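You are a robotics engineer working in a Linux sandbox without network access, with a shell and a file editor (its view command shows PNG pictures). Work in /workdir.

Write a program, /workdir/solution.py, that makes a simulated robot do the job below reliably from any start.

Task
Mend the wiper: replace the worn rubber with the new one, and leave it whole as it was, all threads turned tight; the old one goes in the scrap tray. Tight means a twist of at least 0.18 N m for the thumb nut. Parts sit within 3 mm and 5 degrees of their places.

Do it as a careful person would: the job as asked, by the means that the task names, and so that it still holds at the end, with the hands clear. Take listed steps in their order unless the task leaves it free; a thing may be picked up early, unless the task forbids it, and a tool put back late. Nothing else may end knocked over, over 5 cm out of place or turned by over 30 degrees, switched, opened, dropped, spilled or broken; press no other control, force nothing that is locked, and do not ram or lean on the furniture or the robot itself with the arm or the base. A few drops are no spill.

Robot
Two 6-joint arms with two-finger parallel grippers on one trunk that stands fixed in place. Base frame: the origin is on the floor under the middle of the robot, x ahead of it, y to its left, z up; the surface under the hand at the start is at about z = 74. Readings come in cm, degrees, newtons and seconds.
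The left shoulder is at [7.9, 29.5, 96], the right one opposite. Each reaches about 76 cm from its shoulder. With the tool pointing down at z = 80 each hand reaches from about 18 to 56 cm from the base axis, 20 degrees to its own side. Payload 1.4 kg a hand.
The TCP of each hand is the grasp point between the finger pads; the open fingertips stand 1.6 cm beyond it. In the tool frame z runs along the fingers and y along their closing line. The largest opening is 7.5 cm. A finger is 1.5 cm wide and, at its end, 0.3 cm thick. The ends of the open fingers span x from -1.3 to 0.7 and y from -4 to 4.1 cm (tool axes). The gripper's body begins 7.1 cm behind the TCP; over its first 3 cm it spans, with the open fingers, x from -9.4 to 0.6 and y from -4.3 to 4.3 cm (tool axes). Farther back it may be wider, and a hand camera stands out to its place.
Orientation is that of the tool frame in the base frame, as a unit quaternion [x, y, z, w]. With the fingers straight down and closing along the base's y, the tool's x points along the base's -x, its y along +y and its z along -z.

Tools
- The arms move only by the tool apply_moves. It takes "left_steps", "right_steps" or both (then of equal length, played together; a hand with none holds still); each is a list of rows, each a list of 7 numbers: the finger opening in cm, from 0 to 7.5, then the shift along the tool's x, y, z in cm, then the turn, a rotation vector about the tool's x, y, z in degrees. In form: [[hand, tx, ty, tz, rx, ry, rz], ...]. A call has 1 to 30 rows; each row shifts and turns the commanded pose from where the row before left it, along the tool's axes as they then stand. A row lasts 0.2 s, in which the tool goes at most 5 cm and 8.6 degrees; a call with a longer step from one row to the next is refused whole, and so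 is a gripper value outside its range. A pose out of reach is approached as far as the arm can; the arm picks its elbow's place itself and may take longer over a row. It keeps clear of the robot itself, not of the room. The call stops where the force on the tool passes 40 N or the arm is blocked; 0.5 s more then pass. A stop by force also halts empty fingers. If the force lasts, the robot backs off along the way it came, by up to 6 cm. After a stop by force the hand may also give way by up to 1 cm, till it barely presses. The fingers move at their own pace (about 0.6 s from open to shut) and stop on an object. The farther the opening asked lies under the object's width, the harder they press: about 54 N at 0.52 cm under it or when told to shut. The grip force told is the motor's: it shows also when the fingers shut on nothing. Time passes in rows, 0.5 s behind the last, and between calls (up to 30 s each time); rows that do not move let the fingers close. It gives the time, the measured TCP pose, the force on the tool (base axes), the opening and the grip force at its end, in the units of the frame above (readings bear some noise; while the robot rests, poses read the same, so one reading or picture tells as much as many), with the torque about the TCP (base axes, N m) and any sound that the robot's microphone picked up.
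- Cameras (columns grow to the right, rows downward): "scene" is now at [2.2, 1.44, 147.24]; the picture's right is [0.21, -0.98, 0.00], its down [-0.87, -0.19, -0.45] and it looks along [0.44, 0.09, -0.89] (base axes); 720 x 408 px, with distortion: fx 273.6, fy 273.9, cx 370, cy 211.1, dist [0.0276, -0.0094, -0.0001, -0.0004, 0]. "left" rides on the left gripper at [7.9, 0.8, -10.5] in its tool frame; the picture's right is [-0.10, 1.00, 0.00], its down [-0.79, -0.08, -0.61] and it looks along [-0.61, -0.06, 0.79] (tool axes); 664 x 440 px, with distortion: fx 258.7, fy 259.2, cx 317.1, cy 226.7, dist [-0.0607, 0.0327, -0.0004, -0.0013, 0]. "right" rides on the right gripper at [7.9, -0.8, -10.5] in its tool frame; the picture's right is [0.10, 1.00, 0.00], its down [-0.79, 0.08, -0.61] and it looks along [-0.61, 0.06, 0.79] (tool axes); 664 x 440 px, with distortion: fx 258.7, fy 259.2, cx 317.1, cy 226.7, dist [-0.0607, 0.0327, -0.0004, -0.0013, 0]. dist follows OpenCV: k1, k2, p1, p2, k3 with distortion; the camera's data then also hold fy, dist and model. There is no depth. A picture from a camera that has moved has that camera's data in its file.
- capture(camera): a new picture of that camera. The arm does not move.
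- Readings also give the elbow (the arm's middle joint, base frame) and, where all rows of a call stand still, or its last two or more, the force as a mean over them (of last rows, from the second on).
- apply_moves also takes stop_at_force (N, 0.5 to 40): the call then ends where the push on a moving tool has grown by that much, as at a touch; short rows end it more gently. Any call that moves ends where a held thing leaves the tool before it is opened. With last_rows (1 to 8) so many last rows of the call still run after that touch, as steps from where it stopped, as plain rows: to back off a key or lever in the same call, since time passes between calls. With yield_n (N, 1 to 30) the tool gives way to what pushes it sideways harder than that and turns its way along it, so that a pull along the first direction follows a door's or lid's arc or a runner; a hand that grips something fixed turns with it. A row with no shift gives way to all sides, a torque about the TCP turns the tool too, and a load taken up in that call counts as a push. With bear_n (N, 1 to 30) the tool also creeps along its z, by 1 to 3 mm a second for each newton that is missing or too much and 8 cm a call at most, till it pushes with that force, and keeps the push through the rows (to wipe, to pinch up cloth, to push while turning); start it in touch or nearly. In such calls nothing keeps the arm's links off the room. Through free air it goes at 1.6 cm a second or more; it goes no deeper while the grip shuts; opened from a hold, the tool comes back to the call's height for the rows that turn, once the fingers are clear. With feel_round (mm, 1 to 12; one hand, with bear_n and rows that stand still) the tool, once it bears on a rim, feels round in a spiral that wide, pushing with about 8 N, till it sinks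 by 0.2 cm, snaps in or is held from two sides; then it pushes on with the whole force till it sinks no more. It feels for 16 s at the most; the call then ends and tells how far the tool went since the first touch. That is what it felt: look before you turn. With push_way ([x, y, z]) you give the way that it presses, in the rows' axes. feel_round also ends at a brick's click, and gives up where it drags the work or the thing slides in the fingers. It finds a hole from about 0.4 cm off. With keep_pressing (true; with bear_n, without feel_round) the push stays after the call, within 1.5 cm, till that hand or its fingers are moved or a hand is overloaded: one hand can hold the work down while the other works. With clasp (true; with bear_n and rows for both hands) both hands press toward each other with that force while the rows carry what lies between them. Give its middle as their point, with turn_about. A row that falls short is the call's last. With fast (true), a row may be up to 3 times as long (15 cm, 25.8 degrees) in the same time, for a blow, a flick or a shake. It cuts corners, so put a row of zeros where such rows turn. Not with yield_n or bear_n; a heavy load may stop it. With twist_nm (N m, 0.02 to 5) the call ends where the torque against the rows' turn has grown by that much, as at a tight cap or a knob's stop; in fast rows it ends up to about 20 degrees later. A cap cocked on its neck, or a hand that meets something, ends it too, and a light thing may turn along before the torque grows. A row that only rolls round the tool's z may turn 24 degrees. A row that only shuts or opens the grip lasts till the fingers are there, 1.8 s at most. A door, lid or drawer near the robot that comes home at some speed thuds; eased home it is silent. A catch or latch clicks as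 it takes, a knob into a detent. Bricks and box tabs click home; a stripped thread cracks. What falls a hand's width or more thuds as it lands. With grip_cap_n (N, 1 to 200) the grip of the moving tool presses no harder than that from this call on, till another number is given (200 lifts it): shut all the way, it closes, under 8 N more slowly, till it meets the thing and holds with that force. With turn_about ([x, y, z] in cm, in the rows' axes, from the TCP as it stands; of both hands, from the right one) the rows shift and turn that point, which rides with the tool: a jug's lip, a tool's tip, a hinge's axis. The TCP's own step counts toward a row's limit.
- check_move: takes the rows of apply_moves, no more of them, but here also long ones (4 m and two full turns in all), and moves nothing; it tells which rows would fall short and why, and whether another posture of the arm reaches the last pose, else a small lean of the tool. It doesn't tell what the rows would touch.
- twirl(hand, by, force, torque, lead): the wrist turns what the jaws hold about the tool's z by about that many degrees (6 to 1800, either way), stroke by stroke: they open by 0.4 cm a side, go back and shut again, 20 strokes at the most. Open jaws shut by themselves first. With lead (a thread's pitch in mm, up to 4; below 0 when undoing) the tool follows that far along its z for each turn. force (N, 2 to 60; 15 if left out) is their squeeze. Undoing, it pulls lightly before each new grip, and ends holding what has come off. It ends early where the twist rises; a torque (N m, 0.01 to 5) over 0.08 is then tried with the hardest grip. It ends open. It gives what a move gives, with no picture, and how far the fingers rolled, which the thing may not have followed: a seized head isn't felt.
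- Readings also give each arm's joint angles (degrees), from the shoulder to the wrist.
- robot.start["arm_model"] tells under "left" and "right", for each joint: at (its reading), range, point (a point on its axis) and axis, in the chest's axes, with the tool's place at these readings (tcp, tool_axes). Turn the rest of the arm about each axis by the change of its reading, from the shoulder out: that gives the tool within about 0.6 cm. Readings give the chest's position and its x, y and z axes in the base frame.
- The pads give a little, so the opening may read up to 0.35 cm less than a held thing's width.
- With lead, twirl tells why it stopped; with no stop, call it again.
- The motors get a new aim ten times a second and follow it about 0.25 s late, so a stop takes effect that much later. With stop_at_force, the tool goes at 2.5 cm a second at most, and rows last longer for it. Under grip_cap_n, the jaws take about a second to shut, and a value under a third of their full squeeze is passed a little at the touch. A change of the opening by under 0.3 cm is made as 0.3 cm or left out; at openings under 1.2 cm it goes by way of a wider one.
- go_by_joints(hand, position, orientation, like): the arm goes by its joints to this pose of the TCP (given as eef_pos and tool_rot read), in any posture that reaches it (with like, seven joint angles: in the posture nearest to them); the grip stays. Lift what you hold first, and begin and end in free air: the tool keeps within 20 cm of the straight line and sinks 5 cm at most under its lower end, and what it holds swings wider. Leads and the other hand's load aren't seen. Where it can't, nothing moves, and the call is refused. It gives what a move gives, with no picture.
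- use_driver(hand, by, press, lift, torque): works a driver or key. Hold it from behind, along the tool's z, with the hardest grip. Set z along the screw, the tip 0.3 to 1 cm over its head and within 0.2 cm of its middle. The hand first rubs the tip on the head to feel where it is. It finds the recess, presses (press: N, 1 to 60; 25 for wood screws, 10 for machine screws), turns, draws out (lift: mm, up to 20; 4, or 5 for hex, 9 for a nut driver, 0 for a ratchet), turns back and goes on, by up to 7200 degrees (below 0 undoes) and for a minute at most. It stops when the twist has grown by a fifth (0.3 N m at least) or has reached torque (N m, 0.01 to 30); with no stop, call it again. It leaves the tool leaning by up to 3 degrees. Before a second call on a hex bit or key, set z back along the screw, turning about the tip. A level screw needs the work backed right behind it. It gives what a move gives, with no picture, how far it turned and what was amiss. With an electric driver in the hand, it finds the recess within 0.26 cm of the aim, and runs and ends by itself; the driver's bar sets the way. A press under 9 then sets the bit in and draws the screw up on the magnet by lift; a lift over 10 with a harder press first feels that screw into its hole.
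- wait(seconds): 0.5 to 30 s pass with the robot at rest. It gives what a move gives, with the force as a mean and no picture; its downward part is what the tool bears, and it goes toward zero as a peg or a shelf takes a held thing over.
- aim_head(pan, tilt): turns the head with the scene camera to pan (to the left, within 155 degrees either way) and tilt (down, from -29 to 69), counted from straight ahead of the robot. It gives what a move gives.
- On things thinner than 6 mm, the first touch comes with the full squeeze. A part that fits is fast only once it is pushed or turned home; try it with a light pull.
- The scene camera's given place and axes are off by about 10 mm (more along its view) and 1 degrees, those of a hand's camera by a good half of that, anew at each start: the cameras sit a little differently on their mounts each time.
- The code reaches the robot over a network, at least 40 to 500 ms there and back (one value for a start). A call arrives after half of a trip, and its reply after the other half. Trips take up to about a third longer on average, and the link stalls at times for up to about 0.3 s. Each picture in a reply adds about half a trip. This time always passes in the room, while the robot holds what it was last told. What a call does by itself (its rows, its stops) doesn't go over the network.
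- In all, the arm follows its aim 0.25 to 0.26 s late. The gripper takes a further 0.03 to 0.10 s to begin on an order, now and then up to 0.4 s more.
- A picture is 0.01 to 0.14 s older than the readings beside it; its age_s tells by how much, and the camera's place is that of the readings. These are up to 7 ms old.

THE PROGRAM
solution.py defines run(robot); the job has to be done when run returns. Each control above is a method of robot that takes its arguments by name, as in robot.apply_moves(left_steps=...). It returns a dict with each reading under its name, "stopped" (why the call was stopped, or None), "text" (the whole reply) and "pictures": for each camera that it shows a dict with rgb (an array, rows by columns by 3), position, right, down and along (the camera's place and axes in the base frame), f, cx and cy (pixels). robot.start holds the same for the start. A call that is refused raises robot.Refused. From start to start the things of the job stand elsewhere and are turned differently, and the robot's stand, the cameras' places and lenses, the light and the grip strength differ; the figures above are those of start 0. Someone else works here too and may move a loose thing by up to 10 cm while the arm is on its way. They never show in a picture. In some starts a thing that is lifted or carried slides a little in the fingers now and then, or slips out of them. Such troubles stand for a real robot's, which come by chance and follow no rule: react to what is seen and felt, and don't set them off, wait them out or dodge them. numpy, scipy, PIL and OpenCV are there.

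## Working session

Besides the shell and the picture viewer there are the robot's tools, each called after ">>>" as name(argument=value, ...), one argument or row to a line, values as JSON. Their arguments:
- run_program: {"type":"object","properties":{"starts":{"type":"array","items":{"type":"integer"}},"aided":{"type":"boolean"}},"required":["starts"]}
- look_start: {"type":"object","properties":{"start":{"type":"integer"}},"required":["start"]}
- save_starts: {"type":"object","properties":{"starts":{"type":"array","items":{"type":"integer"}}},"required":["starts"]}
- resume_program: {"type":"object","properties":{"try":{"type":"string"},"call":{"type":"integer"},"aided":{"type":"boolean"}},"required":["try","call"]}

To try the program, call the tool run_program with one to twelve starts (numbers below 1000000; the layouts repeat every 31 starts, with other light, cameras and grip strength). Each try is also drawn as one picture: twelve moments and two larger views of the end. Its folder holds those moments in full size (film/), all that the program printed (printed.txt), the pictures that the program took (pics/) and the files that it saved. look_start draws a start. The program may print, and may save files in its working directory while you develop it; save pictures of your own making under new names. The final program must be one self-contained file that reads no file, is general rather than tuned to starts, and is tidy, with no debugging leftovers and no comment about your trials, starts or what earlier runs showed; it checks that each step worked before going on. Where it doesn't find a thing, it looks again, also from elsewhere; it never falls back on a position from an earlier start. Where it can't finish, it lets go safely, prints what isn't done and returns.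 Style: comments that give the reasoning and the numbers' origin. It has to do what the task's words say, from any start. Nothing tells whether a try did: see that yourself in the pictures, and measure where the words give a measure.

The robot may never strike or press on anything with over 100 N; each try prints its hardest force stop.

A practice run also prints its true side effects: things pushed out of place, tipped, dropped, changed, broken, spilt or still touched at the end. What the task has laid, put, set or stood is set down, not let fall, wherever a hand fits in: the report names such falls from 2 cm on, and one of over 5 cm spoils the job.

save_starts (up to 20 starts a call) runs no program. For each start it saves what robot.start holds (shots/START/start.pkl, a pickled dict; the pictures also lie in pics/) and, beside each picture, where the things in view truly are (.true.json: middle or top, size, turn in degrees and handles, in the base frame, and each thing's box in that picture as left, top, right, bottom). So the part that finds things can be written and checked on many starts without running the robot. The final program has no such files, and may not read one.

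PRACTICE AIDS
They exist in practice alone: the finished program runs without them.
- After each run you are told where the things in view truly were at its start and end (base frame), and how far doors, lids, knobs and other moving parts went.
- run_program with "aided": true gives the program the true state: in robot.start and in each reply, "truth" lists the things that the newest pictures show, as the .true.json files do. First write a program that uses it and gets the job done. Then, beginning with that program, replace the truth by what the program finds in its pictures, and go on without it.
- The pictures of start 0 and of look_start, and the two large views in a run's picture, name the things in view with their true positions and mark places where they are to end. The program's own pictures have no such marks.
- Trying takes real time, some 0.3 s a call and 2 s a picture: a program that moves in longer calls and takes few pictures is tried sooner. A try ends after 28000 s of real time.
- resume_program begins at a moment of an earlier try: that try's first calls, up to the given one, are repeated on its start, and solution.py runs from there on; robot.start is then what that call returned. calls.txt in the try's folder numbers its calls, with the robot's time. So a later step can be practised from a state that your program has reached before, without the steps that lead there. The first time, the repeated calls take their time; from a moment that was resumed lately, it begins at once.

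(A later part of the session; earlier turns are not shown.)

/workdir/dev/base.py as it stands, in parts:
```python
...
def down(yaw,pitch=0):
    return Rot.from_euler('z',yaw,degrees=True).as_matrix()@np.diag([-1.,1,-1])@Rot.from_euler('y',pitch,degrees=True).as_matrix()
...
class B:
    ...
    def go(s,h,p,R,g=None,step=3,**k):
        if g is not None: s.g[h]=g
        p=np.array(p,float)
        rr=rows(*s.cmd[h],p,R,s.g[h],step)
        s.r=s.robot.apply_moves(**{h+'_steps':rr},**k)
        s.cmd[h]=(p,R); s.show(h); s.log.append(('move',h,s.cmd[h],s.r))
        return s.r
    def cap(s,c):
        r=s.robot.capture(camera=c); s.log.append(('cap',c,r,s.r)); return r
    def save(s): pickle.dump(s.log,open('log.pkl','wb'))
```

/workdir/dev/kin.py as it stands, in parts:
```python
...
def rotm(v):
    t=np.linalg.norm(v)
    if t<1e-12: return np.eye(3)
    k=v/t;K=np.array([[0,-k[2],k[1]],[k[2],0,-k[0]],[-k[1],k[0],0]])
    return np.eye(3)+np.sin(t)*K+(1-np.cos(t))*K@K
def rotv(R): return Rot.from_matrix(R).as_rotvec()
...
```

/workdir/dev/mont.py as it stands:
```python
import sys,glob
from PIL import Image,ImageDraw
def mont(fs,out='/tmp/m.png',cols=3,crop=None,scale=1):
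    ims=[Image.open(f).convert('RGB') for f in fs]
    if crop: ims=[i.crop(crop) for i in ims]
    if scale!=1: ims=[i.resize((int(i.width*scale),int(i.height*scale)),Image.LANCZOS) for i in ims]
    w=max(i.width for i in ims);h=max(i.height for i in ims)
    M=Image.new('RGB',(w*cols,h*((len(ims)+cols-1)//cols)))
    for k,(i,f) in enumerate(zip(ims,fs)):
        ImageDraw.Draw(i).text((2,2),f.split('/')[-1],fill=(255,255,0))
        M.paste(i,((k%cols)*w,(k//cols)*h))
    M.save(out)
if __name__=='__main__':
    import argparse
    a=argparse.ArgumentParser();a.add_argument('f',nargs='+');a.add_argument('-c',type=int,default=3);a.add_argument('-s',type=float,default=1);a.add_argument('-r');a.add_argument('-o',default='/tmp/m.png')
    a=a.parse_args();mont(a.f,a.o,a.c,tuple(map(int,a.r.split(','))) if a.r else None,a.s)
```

View /tmp/m.png

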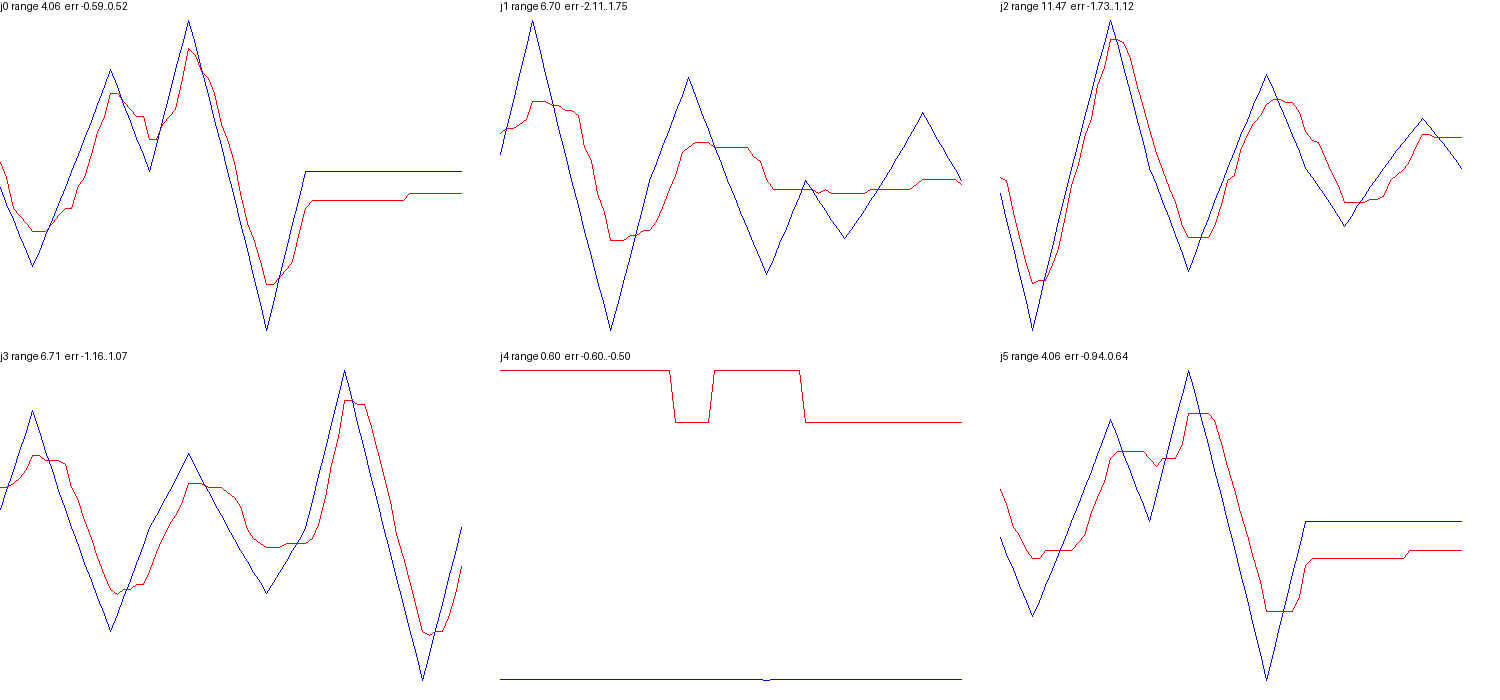

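```bash
cd /workdir; cat > /tmp/c.py <<'E'
import numpy as np,cv2,pickle
tiles=[]
H=np.zeros((400,400))
for s in range(40):
  d=pickle.load(open(f'shots/{s}/start.pkl','rb'))
  o=[]
  for c in ['left','right','scene']:
    p=d['pictures'][c]
    im=cv2.GaussianBlur(p['rgb'].astype(np.float32),(0,0),0.8)+6
    L=np.log(im)
    a=L[...,0]-L[...,1];b=L[...,2]-L[...,1]
    h=p['rgb'].shape[0]
    reg=(slice(0,h//2),slice(None)) if c!='scene' else (slice(h//2,3*h//4),slice(200,520))
    a0=np.median(a[reg]);b0=np.median(b[reg])
    o.append('%s f%.0f %s wb %.2f %.2f lum %3.0f'%(c[0],p['f'],p['rgb'].shape[:2],a0,b0,np.median(im[reg])))
    a-=a0;b-=b0
    if c!='scene': H+=np.histogram2d(b.ravel(),a.ravel(),bins=400,range=[[-2,1],[-1.4,1.6]])[0]
  if s<14: print(s,*o,sep=' | ')
I=(np.log1p(H)/np.log1p(H).max()*400).clip(0,255).astype(np.uint8)
I=cv2.applyColorMap(cv2.resize(I,(900,900)),cv2.COLORMAP_JET)
for v in np.arange(-1.25,1.6,0.25): cv2.putText(I,'%.2f'%v,(int((v+1.4)*300)-12,895),0,0.4,(255,255,255));cv2.line(I,(int((v+1.4)*300),0),(int((v+1.4)*300),880),(90,90,90))
for v in np.arange(-1.75,1,0.25): cv2.putText(I,'%.2f'%v,(0,int((v+2)*300)),0,0.4,(255,255,255));cv2.line(I,(40,int((v+2)*300)),(900,int((v+2)*300)),(90,90,90))
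cv2.imwrite('/tmp/m.png',I)
E
python3 /tmp/c.py
```

```text
0 | l f259 (440, 664) wb -0.05 -0.12 lum 136 | r f259 (440, 664) wb -0.05 -0.11 lum 155 | s f274 (408, 720) wb 0.03 -0.15 lum 149
1 | l f259 (440, 664) wb 0.02 -0.12 lum 173 | r f259 (440, 664) wb 0.02 -0.09 lum 135 | s f302 (408, 720) wb 0.02 -0.11 lum 119
2 | l f259 (440, 664) wb -0.07 -0.07 lum 121 | r f259 (440, 664) wb -0.05 -0.08 lum 141 | s f332 (408, 720) wb -0.03 -0.08 lum 117
3 | l f259 (440, 664) wb -0.00 -0.08 lum 156 | r f259 (440, 664) wb -0.05 -0.07 lum 168 | s f283 (408, 720) wb -0.05 -0.07 lum 124
4 | l f259 (440, 664) wb -0.04 -0.14 lum  98 | r f259 (440, 664) wb -0.04 -0.14 lum 112 | s f271 (408, 720) wb -0.04 -0.12 lum 108
5 | l f259 (440, 664) wb 0.01 -0.12 lum 132 | r f259 (440, 664) wb -0.03 -0.10 lum 131 | s f328 (408, 720) wb -0.01 -0.08 lum 111
6 | l f259 (440, 664) wb -0.01 -0.12 lum 121 | r f259 (440, 664) wb -0.01 -0.13 lum 127 | s f329 (408, 720) wb -0.00 -0.14 lum 116
7 | l f259 (440, 664) wb 0.01 -0.15 lum 124 | r f259 (440, 664) wb 0.02 -0.13 lum 103 | s f260 (408, 720) wb 0.00 -0.12 lum 100
8 | l f259 (440, 664) wb -0.05 -0.08 lum 135 | r f259 (440, 664) wb -0.04 -0.07 lum 130 | s f263 (408, 720) wb -0.06 -0.09 lum 106
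9 | l f259 (440, 664) wb -0.01 -0.14 lum 124 | r f259 (440, 664) wb -0.01 -0.12 lum 125 | s f311 (408, 720) wb -0.02 -0.15 lum 110
10 | l f259 (440, 664) wb -0.04 -0.05 lum 138 | r f259 (440, 664) wb -0.03 -0.06 lum 144 | s f311 (408, 720) wb -0.04 -0.06 lum 118
11 | l f259 (440, 664) wb 0.03 -0.13 lum 124 | r f259 (440, 664) wb 0.03 -0.11 lum 117 | s f307 (408, 720) wb 0.02 -0.11 lum 117
12 | l f259 (440, 664) wb -0.02 -0.13 lum 128 | r f259 (440, 664) wb -0.03 -0.10 lum 136 | s f286 (408, 720) wb -0.00 -0.14 lum  80
13 | l f259 (440, 664) wb -0.01 -0.12 lum 128 | r f259 (440, 664) wb -0.01 -0.11 lum 130 | s f285 (408, 720) wb -0.05 -0.07 lum  85
```

View /tmp/m.png

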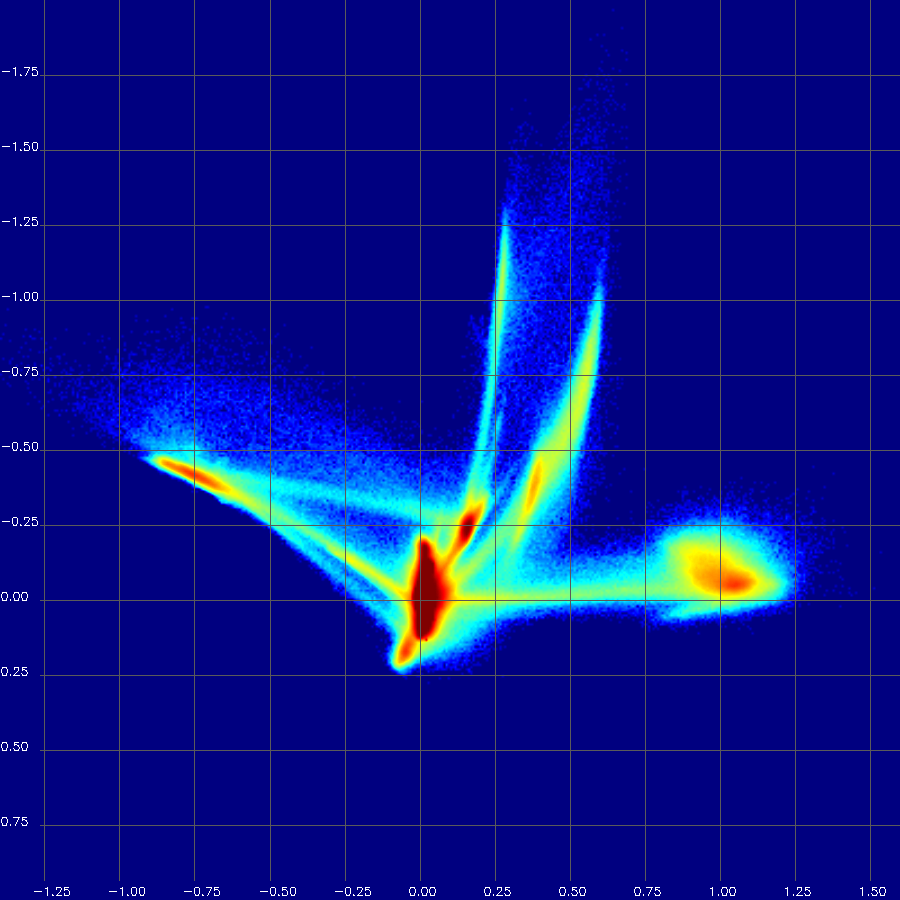

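```bash
cd /workdir && cat > solution.py <<'E'
import sys; sys.path.insert(0,'/workdir/dev')
from base import *
def run(robot):
    b=B(robot)
    b.go('left',[30,25,96],down(0))
    b.go('right',[34,-6,90],down(0))
    b.go('left',[36,12,90],down(-90,-25))
    b.cap('left')
    b.go('left',[36,8,86],down(-90,-40))
    b.cap('left')
    b.go('right',[34,-4,90],down(0),g=2.6)
    b.cap('left')
    b.go('right',[34,-4,90],down(-30),g=7.5)
    b.cap('left')
    b.go('right',[34,-4,90],down(45),g=7.5)
    b.cap('left')
    b.go('right',[34,-6,90],down(90),g=7.5)
    b.cap('left');b.cap('scene')
    b.save()
E
```

```text
(no output)
```

>>> run_program(
  starts=[10],
)

```text
start 10: the program ran to its end; ended at 16 s after 15 calls; force stops 0; side effects: none; picture: runs/005_start10/film.png
truly, at the start (base frame, cm): wiper handle middle [40.7, -1.1, 75.8], turned -90.0 degrees; new rubber middle [51.9, -28.2, 75.0], turned -125.0 degrees; clamp bar middle [37.7, -1.1, 76.0], turned -90.0 degrees; thumb nut middle [37.7, 4.9, 77.2], turned -90.0 degrees; thumb nut middle [37.7, -7.1, 77.2], turned -90.0 degrees; worn rubber middle [36.7, -1.1, 75.0], turned -90.0 degrees; scrap top [53.3, 24.6, 74.4], turned -79.0 degrees; spare rubber board middle [52.0, -22.3, 74.3], turned -94.0 degrees; scrap tray middle [53.3, 24.6, 75.1], turned -79.0 degrees
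truly, at the end (base frame, cm): wiper handle middle [40.7, -1.1, 75.8], turned -90.0 degrees; new rubber middle [51.9, -28.2, 75.0], turned -125.0 degrees; clamp bar middle [37.7, -1.1, 76.0], turned -90.0 degrees; thumb nut middle [37.7, 4.9, 77.2], turned -90.0 degrees; thumb nut middle [37.7, -7.1, 77.2], turned -90.0 degrees; worn rubber middle [36.7, -1.1, 75.0], turned -90.0 degrees; scrap tray middle [53.3, 24.6, 75.1], turned -79.0 degrees; spare rubber board middle [52.0, -22.3, 74.3], turned -94.0 degrees; wiper leaflet middle [78.5, 2.5, 87.3], turned -90.0 degrees
 l 1.6 cmd [30. 25. 96.] err [-0.07 -0.11  0.07] [0.9 0.6 1.3] F [3.3, -0.5, 1.1] [0.0, 0.0, 0.03] None 7.5 [10.4, 4.3, 0.0, 104.6, 71.9, 90.7, 11.8]
 r 3.0 cmd [34. -6. 90.] err [-0.55 -0.89  0.24] [-0.8  0.9  0.5] F [-4.0, -1.9, -0.2] [-0.08, 0.03, 0.02] None 7.5 [36.1, 29.7, 0.0, 84.8, 66.6, 90.1, 35.6]
 l 6.4 cmd [36. 12. 90.] err [-0.3   0.93  0.22] [1.5 0.7 2.6] F [-2.0, 1.3, -0.1] [0.09, 0.05, 0.04] None 7.5 [25.9, 12.2, 0.0, 108.4, 48.3, 69.2, -59.3]
 l 7.7 cmd [36.  8. 86.] err [0.11 0.8  0.63] [ 2.3 -0.3 -0.2] F [0.3, 0.1, 1.4] [0.07, -0.04, -0.02] None 7.5 [25.8, 14.9, 0.0, 117.4, 28.9, 56.7, -58.8]
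 r 9.1 cmd [34. -4. 90.] err [-0.03 -0.28  0.3 ] [ 0.3 -0.5  0.2] F [-2.7, -2.8, -1.4] [0.02, -0.02, -0.02] None 2.64 [38.5, 32.5, 0.0, 80.1, 66.8, 90.1, 38.3]
 r 10.8 cmd [34. -4. 90.] err [-0.31 -0.04 -0.56] [-1.2  1.4  2.5] F [3.4, 2.8, 0.6] [-0.08, 0.02, 0.02] None 7.5 [37.2, 31.2, 0.0, 84.4, 66.2, 90.1, 64.8]
 r 13.7 cmd [34. -4. 90.] err [-0.04 -0.51  0.33] [-0.4 -0.8 -3.4] F [-1.7, -4.2, -1.1] [0.0, 0.18, -0.24] None 7.48 [42.6, 34.9, 0.0, 76.3, 68.5, 90.9, 1.0]
 r 15.8 cmd [34. -6. 90.] err [ 0.41  0.21 -0.71] [-0.4 -0.6 -2.8] F [2.8, 3.8, 0.9] [0.0, -0.03, -0.01] None 7.5 [45.3, 31.4, 0.0, 84.4, 64.1, 90.7, -42.1]
```

```bash
cd /workdir; d=$(ls -d runs/* | tail -1); python3 dev/mont.py $(ls $d/pics/*left.png | tail -n +2 | head -12)
```

```text
(no output)
```

View /tmp/m.png

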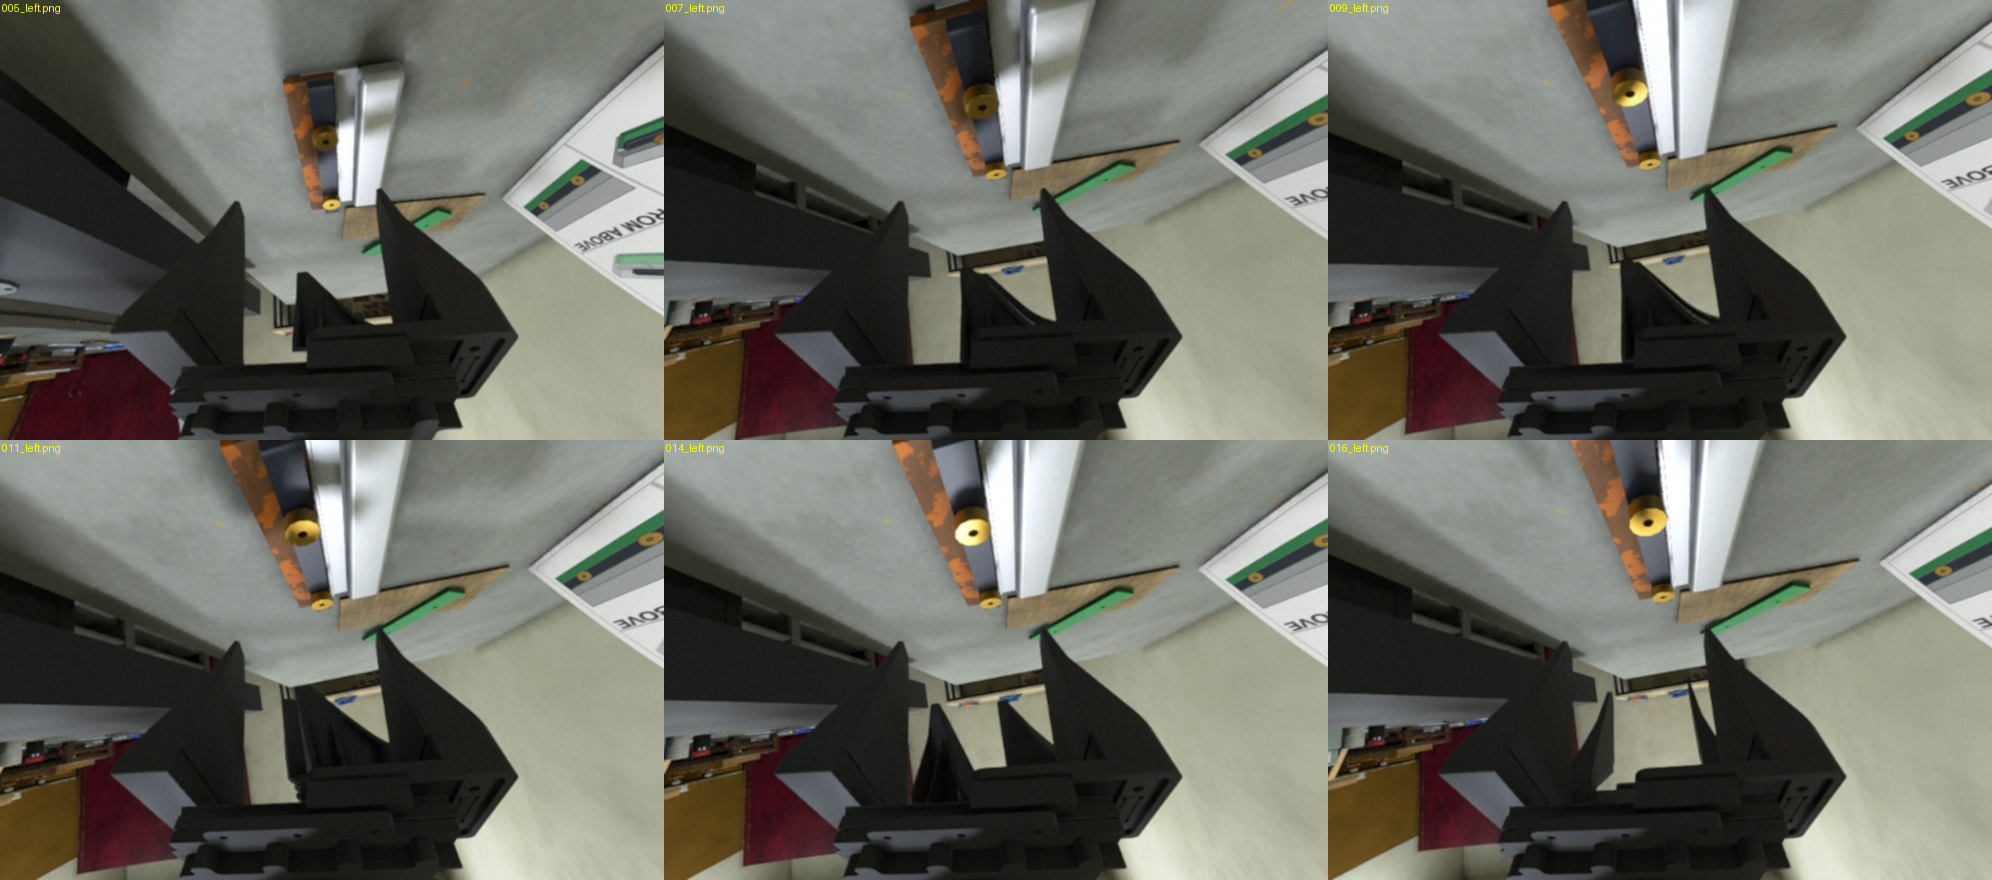

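```bash
cd /workdir; python3 - <<'E'
from PIL import Image
import numpy as np
def g(f,box,s,gam=0.55):
    a=np.array(Image.open(f).convert('RGB').crop(box).resize(((box[2]-box[0])*s,(box[3]-box[1])*s),Image.BICUBIC))/255.
    return Image.fromarray((a**gam*255).astype(np.uint8))
M=Image.new('RGB',(1600,1200))
M.paste(g('runs/005_start10/pics/007_left.png',(280,245,380,345),6),(0,0))
M.paste(g('runs/005_start10/pics/014_left.png',(240,245,400,345),6),(620,0))
M.paste(g('shots/3/pics/000_right.png',(200,185,440,285),6),(0,600))
M.save('/tmp/m.png')
E
```

```text
(no output)
```

View /tmp/m.png

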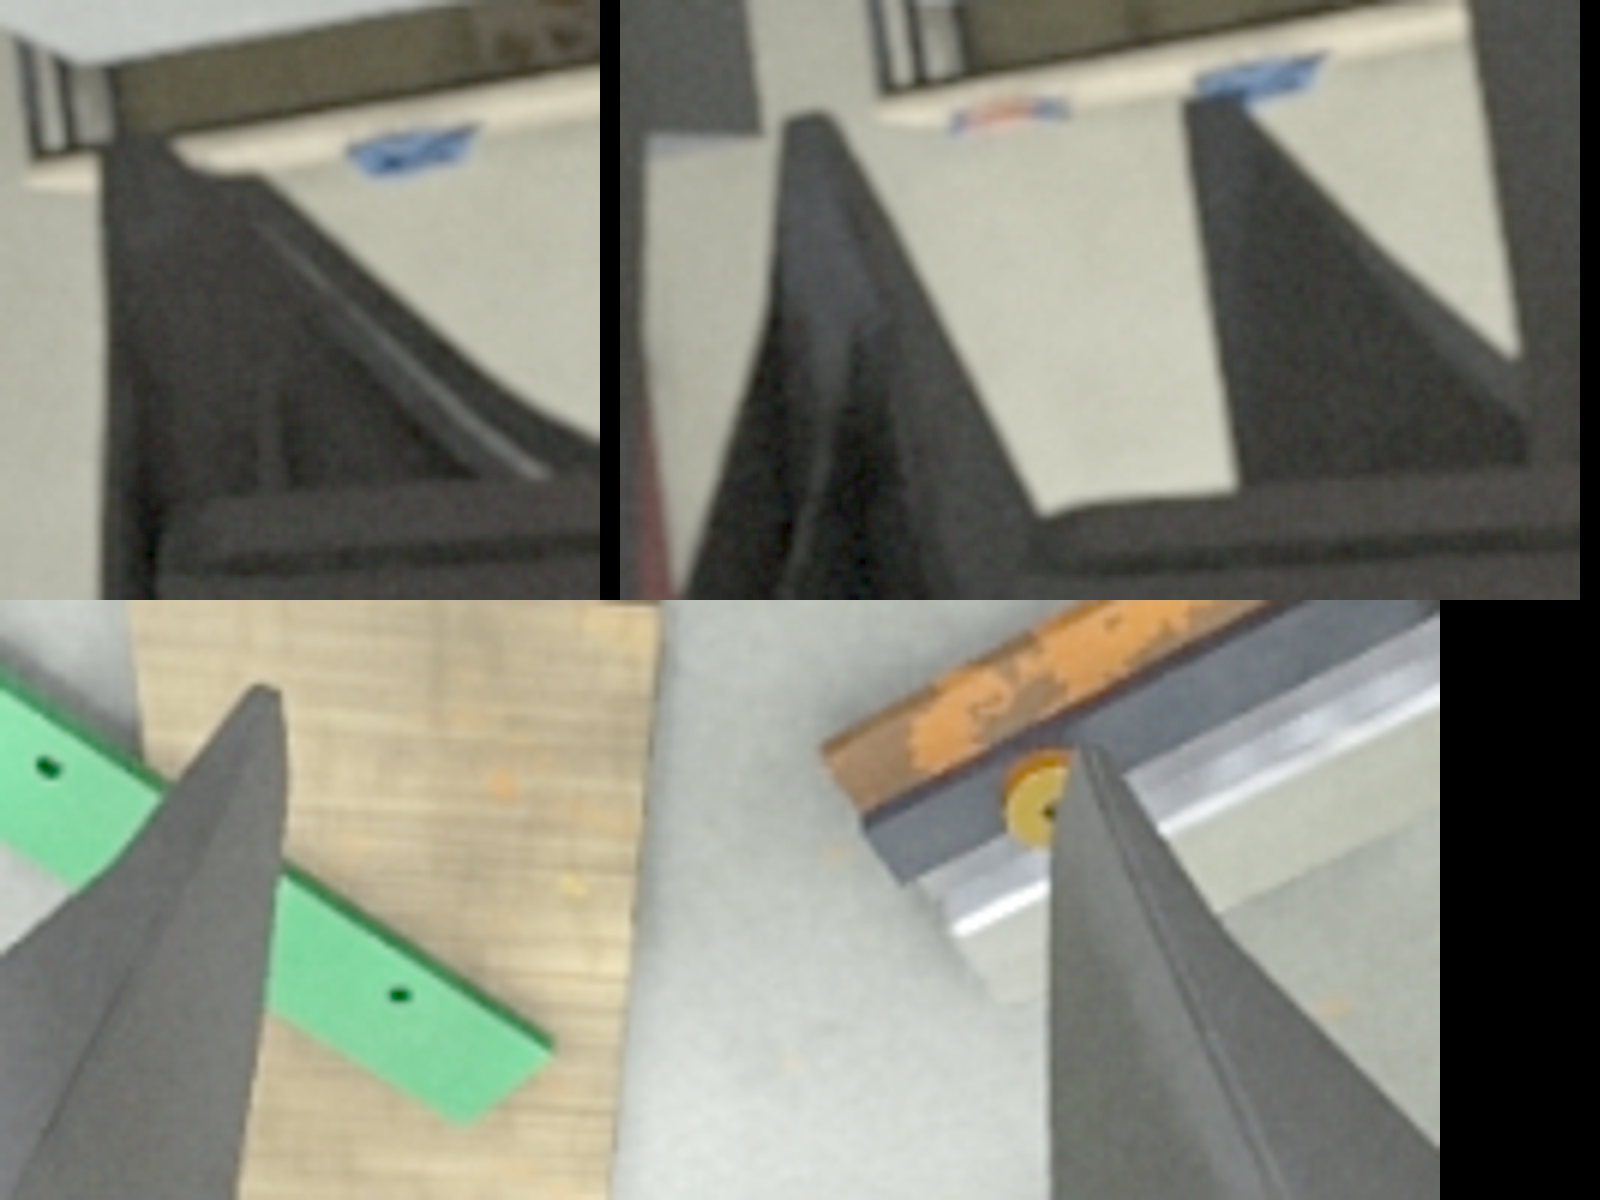

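```bash
cd /workdir; cat > dev/vis0.py <<'E'
import numpy as np, cv2
from kin import rotm, rotv
from scipy.spatial.transform import Rotation as Rot
def frame(R=np.eye(3),p=(0,0,0)):
    T=np.eye(4);T[:3,:3]=R;T[:3,3]=p;return T
def inv(T): return frame(T[:3,:3].T,-T[:3,:3].T@T[:3,3])
def ap(T,P): return np.asarray(P,float)@T[:3,:3].T+T[:3,3]
def rz(a): return rotm(np.radians([0,0,a]))
def twist(x): return frame(rotm(np.radians(x[3:6])),x[:3])
def untwist(T): return np.r_[T[:3,3],np.degrees(rotv(T[:3,:3]))]
def tool(r,h): return frame(Rot.from_quat(r[h+'_tool_rot']).as_matrix(),r[h+'_eef_pos'])
class View:
    def __init__(s,pic):
        s.rgb=pic['rgb'];s.img=s.rgb.astype(np.float32)
        s.T=frame(Rot.from_matrix(np.array([pic['right'],pic['down'],pic['along']]).T).as_matrix(),pic['position'])
        s.f=np.array([pic['f'],pic.get('fy',pic['f'])]);s.c=np.array([pic['cx'],pic['cy']]);s.dist=np.array(pic.get('dist',np.zeros(5)),float)
        s.h,s.w=s.rgb.shape[:2]
    def px(s,P):
        P=np.asarray(P,float);z=np.maximum(P[...,2],.5);x=P[...,0]/z;y=P[...,1]/z
        k1,k2,p1,p2,k3=s.dist;r=np.minimum(x*x+y*y,3.);k=1+r*(k1+r*(k2+r*k3))
        return np.stack([x*k+2*p1*x*y+p2*(r+2*x*x),y*k+p1*(r+2*y*y)+2*p2*x*y],-1)*s.f+s.c
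    def ray(s,uv):
        K=np.array([[s.f[0],0,s.c[0]],[0,s.f[1],s.c[1]],[0,0,1]])
        n=cv2.undistortPointsIter(np.asarray(uv,float).reshape(-1,1,2),K,s.dist,None,None,(1,12,0)).reshape(-1,2)
        return np.c_[n,np.ones(len(n))]
    def sample(s,img,uv):
        uv=uv.astype(np.float32)
        return cv2.remap(img,uv[...,0],uv[...,1],cv2.INTER_CUBIC,borderMode=cv2.BORDER_REPLICATE)
def find_edges(v,img,uv,n,reach,feat,least):
    """offset along n of the steepest fall of the feature"""
    s=np.arange(-reach-1,reach+1.01,.5);t=np.c_[-n[:,1],n[:,0]]
    prof=sum(v.sample(img,uv[:,None]+s[None,:,None]*n[:,None]+k*t[:,None]) for k in(-1,0,1))/3
    f=np.einsum('ijk,ik->ij',prof,np.broadcast_to(feat,(len(uv),3)))
    g=(f[:,:-3]-f[:,3:])/1.5;s=(s[:-3]+s[3:])/2
    peak=(g[:,1:-1]>=g[:,:-2])&(g[:,1:-1]>g[:,2:])
    sc=np.where(peak,np.sqrt(np.maximum(g[:,1:-1],0))*np.exp(-.5*(s[1:-1]/reach)**2),0)
    k=sc.argmax(1)+1;i=np.arange(len(uv))
    a,b,c=g[i,k-1],g[i,k],g[i,k+1]
    d=s[k]+.25*(a-c)/np.minimum(a-2*b+c,-1e-6)
    return d,(sc.max(1)>0)&(b>least),b
E
cat > /tmp/f.py <<'E'
import sys; sys.path.insert(0,'dev')
from vis0 import *; import pickle
np.set_printoptions(suppress=True,linewidth=200,precision=3)
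from scipy.optimize import least_squares
from scipy.sparse import lil_matrix
V=[];C=[]
for s in range(40):
    d=pickle.load(open(f'shots/{s}/start.pkl','rb'))
    for h in('left','right'):
        v=View(d['pictures'][h]);V.append(v);C.append(inv(tool(d,h))@v.T);v.hand=h;v.s=s
A=np.array([untwist(c) for c in C]);print(A[::2].mean(0),A[::2].std(0),A[1::2].mean(0),A[1::2].std(0));print(A[:,:3].min(0),A[:,:3].max(0))
# chain: inner far ... tip ... outer base
F=np.array([[-5.2,0,-4.],[-1.3,0,0],[-.1,0,1.6],[.6,0.03,1.6],[.6,.3,1.6],[.6,1.2,-1.5],[.6,2.3,-3.8],[.6,3.3,-6.3]])
from PIL import Image,ImageDraw
M=Image.new('RGB',(1760,1320))
for k in range(6):
    v=V[k];im=Image.fromarray(((v.img/255)**.6*255).astype(np.uint8)).crop((110,150,550,370)).resize((880,440),Image.BICUBIC);dr=ImageDraw.Draw(im)
    for sg in(1,-1):
        P=(F+[0,3.75,0])*[1,sg,1];uv=(v.px(ap(inv(C[k]),P))+.5-[110,150])*2
        dr.line([tuple(x) for x in uv],fill='red')
        for x in uv: dr.ellipse([x[0]-2,x[1]-2,x[0]+2,x[1]+2],fill='yellow')
    M.paste(im,((k%2)*880,(k//2)*440))
M.save('/tmp/m.png')
E
python3 /tmp/f.py
```

```text
[  7.914   0.776 -10.531 -28.45  -31.379  91.754] [0.032 0.028 0.035 0.067 0.081 0.074] [  7.922  -0.777 -10.476 -30.573 -27.734  81.098] [0.028 0.03  0.023 0.068 0.068 0.074]
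[  7.79   -0.837 -10.58 ] [  7.991   0.845 -10.339]
```

View /tmp/m.png

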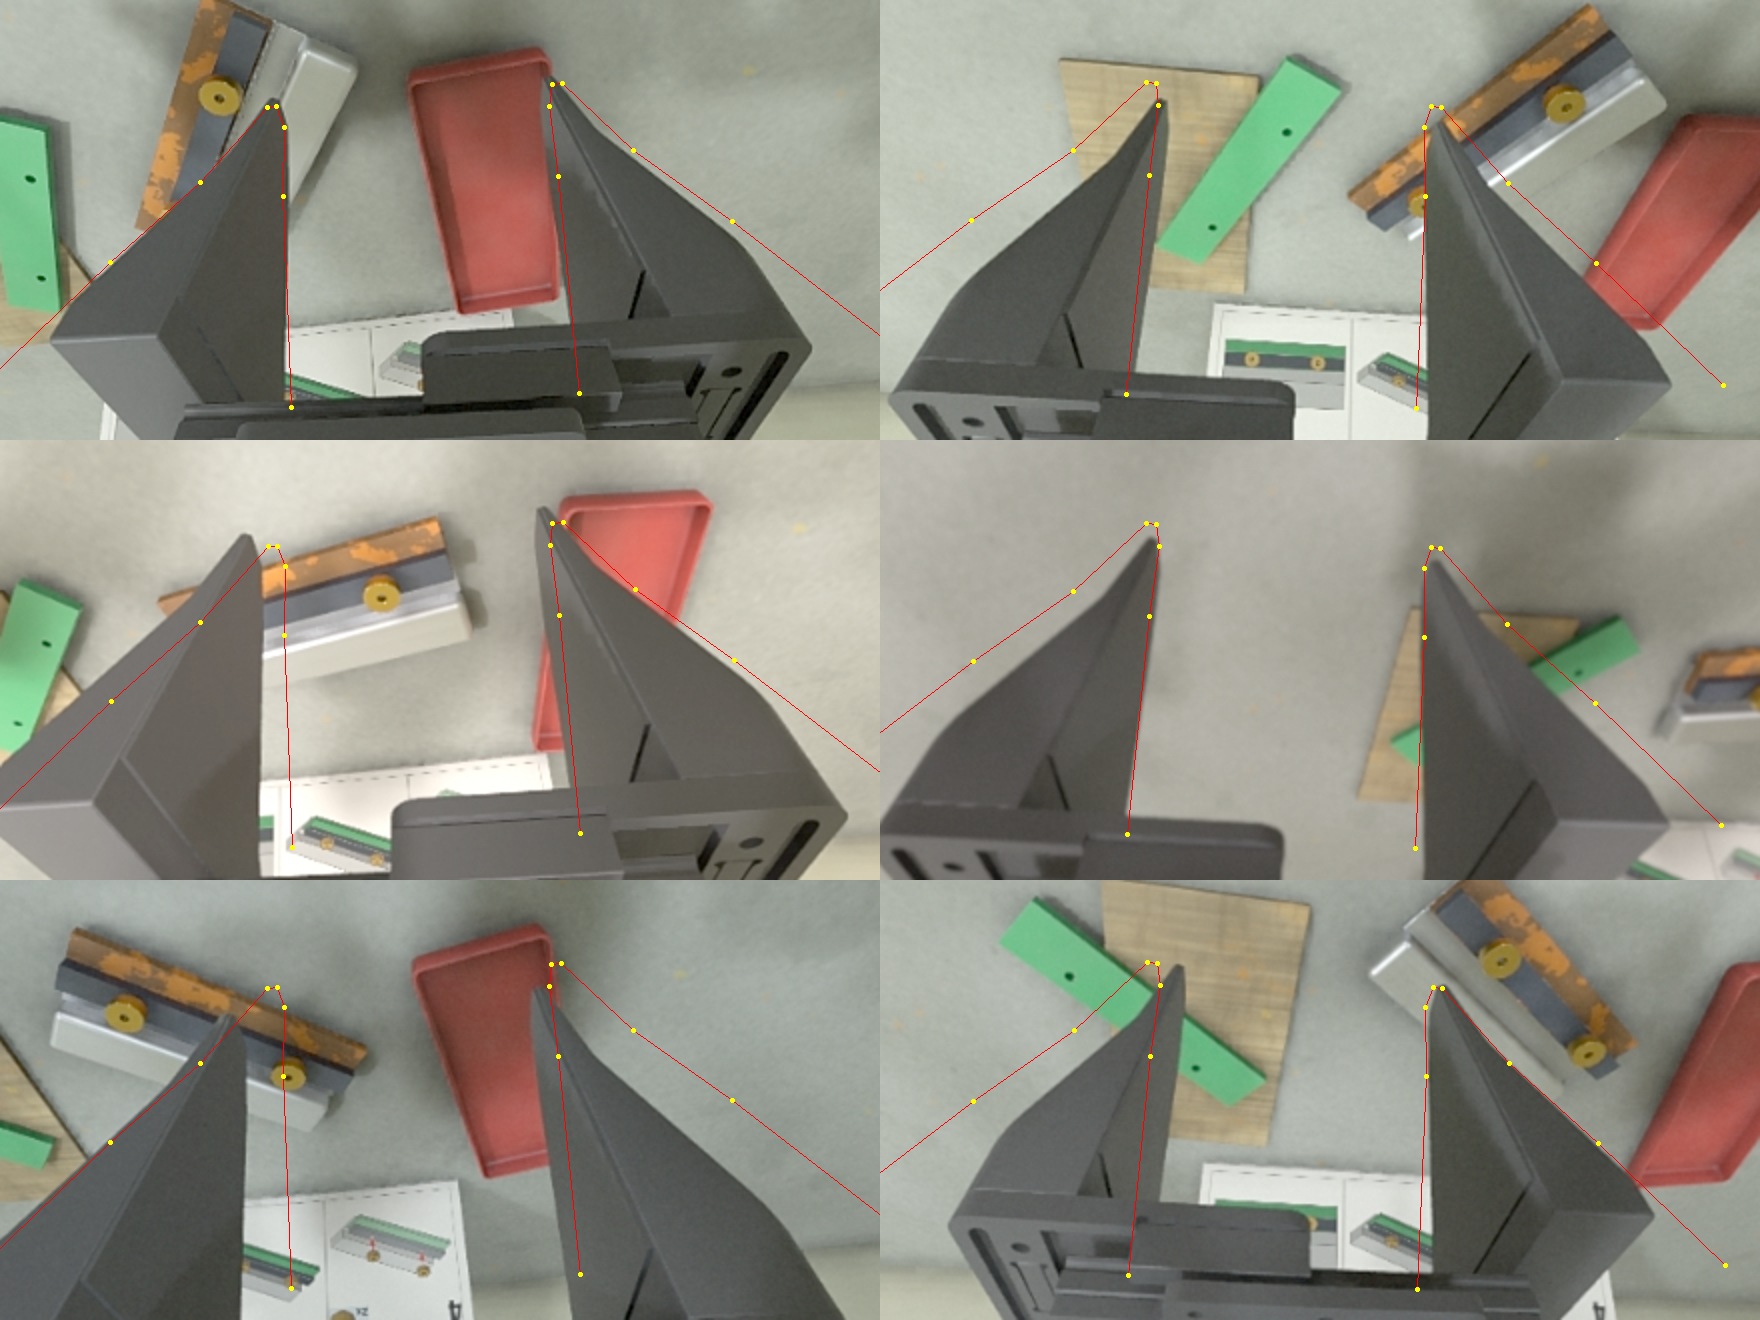

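```bash
cd /workdir; cat > dev/fingerfit.py <<'E'
import sys; sys.path.insert(0,'dev')
from vis0 import *; import pickle
np.set_printoptions(suppress=True,linewidth=200,precision=3)
from scipy.optimize import least_squares
V=[];C=[]
for s in range(40):
    d=pickle.load(open(f'shots/{s}/start.pkl','rb'))
    for h in('left','right'):
        v=View(d['pictures'][h]);V.append(v);C.append(inv(tool(d,h))@v.T);v.hand=h;v.s=s
def back(disp):
    r=V[0].ray(np.array([disp])/2+[110,150+3])[0]@C[0][:3,:3].T;o=C[0][:3,3]
    return o+r*(.6-o[0])/r[0]
inner=[[-3.9,3.75,-2.7],[-1.3,3.75,0],[-.1,3.75,1.6],[.6,3.77,1.6],[.6,4.,1.6]]
Fp=np.array(inner+[back((600,130)),back((740,242)),back((810,345))])
Fm=np.array(list(np.array(inner)*[1,-1,1])+[back((225,160)),back((100,283)),back((52,340))])
F=np.array([Fp,Fm]);print(F)
NS=[10,6,4,2,8,10,8]
def samples(F):
    P=[];D=[];S=[]
    for f,sg in zip(F,(1,-1)):
        for a,b,n in zip(f[:-1],f[1:],NS):
            t=np.linspace(.15,.85,n)[:,None] if n>2 else np.array([[.4],[.6]])
            P.append(a+t*(b-a));D.append(np.tile(b-a,(n,1)));S+=[sg]*n
    return np.vstack(P),np.vstack(D),np.array(S)
def proj(v,T,P,D,S):
    uv=v.px(ap(T,P));t=v.px(ap(T,P+.01*D))-uv;t/=np.linalg.norm(t,axis=1)[:,None]
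    return uv,np.c_[t[:,1],-t[:,0]]*S[:,None]
def coarse(v,T,P,D,S):
    L=cv2.GaussianBlur(np.log(v.img.max(2)+10),(0,0),1.5)
    g=np.stack(np.meshgrid(np.arange(-2,2.01,.12),np.arange(-2,2.01,.12),np.arange(-2.4,2.41,.3)),-1).reshape(-1,3)
    _,n=proj(v,T,P,D,S);uv=v.px(ap(T,P)[None]+g[:,None])
    sm=lambda u:cv2.remap(L,u[...,0].astype(np.float32),u[...,1].astype(np.float32),1,borderMode=1)
    sc=np.clip(sm(uv+2.5*n)-sm(uv-2.5*n),-.3,.5).mean(1)
    return frame(p=g[sc.argmax()])@T
P,D,S=samples(F)
T0=[inv(c) for c in C]
X=np.array([untwist(coarse(v,T,P,D,S)@inv(T)) for v,T in zip(V,T0)])
free=np.ones_like(F,bool);free[:,:3,1]=False
Fi=F.copy()
for it,reach in enumerate([8,5,3,3,2,2,2,2]):
    P,D,S=samples(F);nf=free.sum();N=len(V)
    H=np.zeros((nf+6*N,)*2);g=np.zeros(nf+6*N);res=[]
    for k,v in enumerate(V):
        T=twist(X[k])@T0[k];uv,n=proj(v,T,P,D,S)
        d,ok,b=find_edges(v,v.img,uv,n,reach,-np.ones(3)/3,4)
        Jm=[]
        for j in np.argwhere(free):
            G=F.copy();G[tuple(j)]+=1e-3;Jm.append(((v.px(ap(T,samples(G)[0]))-uv)*n).sum(1)/1e-3)
        for j in range(6):
            x=X[k].copy();x[j]+=1e-3;Jm.append(((v.px(ap(twist(x)@T0[k],P))-uv)*n).sum(1)/1e-3)
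        Jm=np.array(Jm).T;sg=max(.3,reach/6);w=ok/(1+(d/sg)**2)/.5**2
        ix=np.r_[np.arange(nf),nf+6*k+np.arange(6)]
        H[np.ix_(ix,ix)]+=Jm.T@(Jm*w[:,None]);g[ix]+=Jm.T@(w*d);res.append(np.where(ok,d,np.nan))
    pw=np.r_[np.ones(nf)/.3**2,np.tile([1/.5**2]*3+[1/.5**2]*3,N)]
    H+=np.diag(pw);g-=pw*np.r_[(F-Fi)[free],X.ravel()]
    dx=np.linalg.solve(H,g);F[free]+=dx[:nf];X+=dx[nf:].reshape(-1,6)
    print(it,np.nanmedian(np.abs(res)),np.isnan(res).mean())
print(F.round(2).tolist());print(X[::2].mean(0),X[::2].std(0),X[1::2].mean(0),X[1::2].std(0),X.min(0),X.max(0))
print(np.nanmedian(res,0).round(1));print(np.nanmedian(np.abs(res),1).round(1))
print(np.sqrt(np.diag(np.linalg.inv(H)))[nf:nf+6])
pickle.dump((F,X),open('dev/finger.pkl','wb'))
from PIL import Image,ImageDraw
M=Image.new('RGB',(1760,880))
for k in range(2,6):
    v=V[k];im=Image.fromarray(((v.img/255)**.6*255).astype(np.uint8)).crop((110,150,550,370)).resize((880,440),Image.BICUBIC);dr=ImageDraw.Draw(im)
    for f in F:
        uv=(v.px(ap(twist(X[k])@T0[k],f))+.5-[110,150])*2
        dr.line([tuple(x) for x in uv],fill='red')
    M.paste(im,((k%2)*880,(k//2-1)*440))
M.save('/tmp/m.png')
E
time python3 dev/fingerfit.py
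```

```text
[[[-3.9    3.75  -2.7  ]
  [-1.3    3.75   0.   ]
  [-0.1    3.75   1.6  ]
  [ 0.6    3.77   1.6  ]
  [ 0.6    4.     1.6  ]
  [ 0.6    4.389 -0.906]
  [ 0.6    5.876 -4.466]
  [ 0.6    5.923 -6.467]]

 [[-3.9   -3.75  -2.7  ]
  [-1.3   -3.75   0.   ]
  [-0.1   -3.75   1.6  ]
  [ 0.6   -3.77   1.6  ]
  [ 0.6   -4.     1.6  ]
  [ 0.6   -4.48  -0.968]
  [ 0.6   -5.906 -4.49 ]
  [ 0.6   -6.19  -5.675]]]
0 1.1155767712964157 0.047265625
1 0.1885846710942641 0.04088541666666667
2 0.14095849888756273 0.047135416666666666
3 0.1144763138451714 0.04778645833333333
4 0.11250005336450294 0.054036458333333336
5 0.10944640554838977 0.05390625
6 0.10870412064948037 0.05455729166666667
7 0.10884603389341059 0.054947916666666666
[[[-3.96, 3.75, -2.66], [-2.01, 3.75, 0.43], [-0.7, 3.75, 1.95], [0.22, 3.82, 2.15], [0.56, 3.92, 1.72], [0.69, 4.35, -1.22], [1.09, 5.64, -5.37], [1.32, 5.5, -6.19]], [[-3.39, -3.75, -3.03], [-1.46, -3.75, -0.09], [-0.25, -3.75, 1.22], [0.68, -3.78, 1.31], [0.79, -4.01, 1.29], [0.87, -4.42, -1.49], [1.01, -5.71, -4.95], [1.18, -5.69, -5.45]]]
[ 0.088  0.012 -0.16   0.036  0.129 -0.17 ] [0.306 0.256 0.718 0.469 0.55  0.401] [ 0.077 -0.009  0.013 -0.058 -0.1    0.196] [0.29  0.307 0.555 0.402 0.371 0.319] [-0.481 -0.745 -1.396 -0.961 -1.005 -1.122] [0.804 0.6   1.495 1.19  1.055 1.175]
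[-0.1 -0.1  0.  -0.   0.   0.   0.   0.  -0.   0.  -0.   0.   0.   0.   0.   0.1 -0.   0.   0.1 -0.  -0.1 -0.   0.   0.   0.  -0.   0.  -0.  -0.  -0.   0.   0.  -0.  -0.  -0.  -0.  -0.1 -0.1 -0.1
 -0.1 -0.1  0.   0.2  0.2  0.2  0.1 -0.  -0.1 -0.  -0.1 -0.1 -0.   0.   0.   0.   0.   0.   0.   0.1  0.   0.   0.   0.   0.  -0.   0.   0.   0.  -0.   0.   0.  -0.  -0.   0.   0.   0.  -0.   0.
  0.   0.  -0.   0.  -0.  -0.  -0.  -0.  -0.  -0.  -0.   0.   0.   0.   0.   0.   0.  -0. ]
[0.1 0.1 0.1 0.1 0.1 0.1 0.1 0.1 0.1 0.1 0.1 0.1 0.1 0.1 0.1 0.1 0.1 0.1 0.1 0.1 0.1 0.1 0.1 0.1 0.1 0.1 0.2 0.1 0.1 0.1 0.2 0.1 0.1 0.1 0.1 0.1 0.1 0.1 0.1 0.1 0.1 0.1 0.1 0.1 0.1 0.1 0.1 0.1 0.1
 0.1 0.1 0.1 0.1 0.1 0.2 0.1 0.1 0.1 0.1 0.1 0.1 0.1 0.1 0.1 0.1 0.1 0.1 0.1 0.1 0.1 0.1 0.1 0.1 0.1 0.1 0.1 0.1 0.1 0.1 0.1]
[0.055 0.052 0.052 0.126 0.199 0.135]
real	0m19.841s
user	0m18.649s
sys	0m1.833s
```

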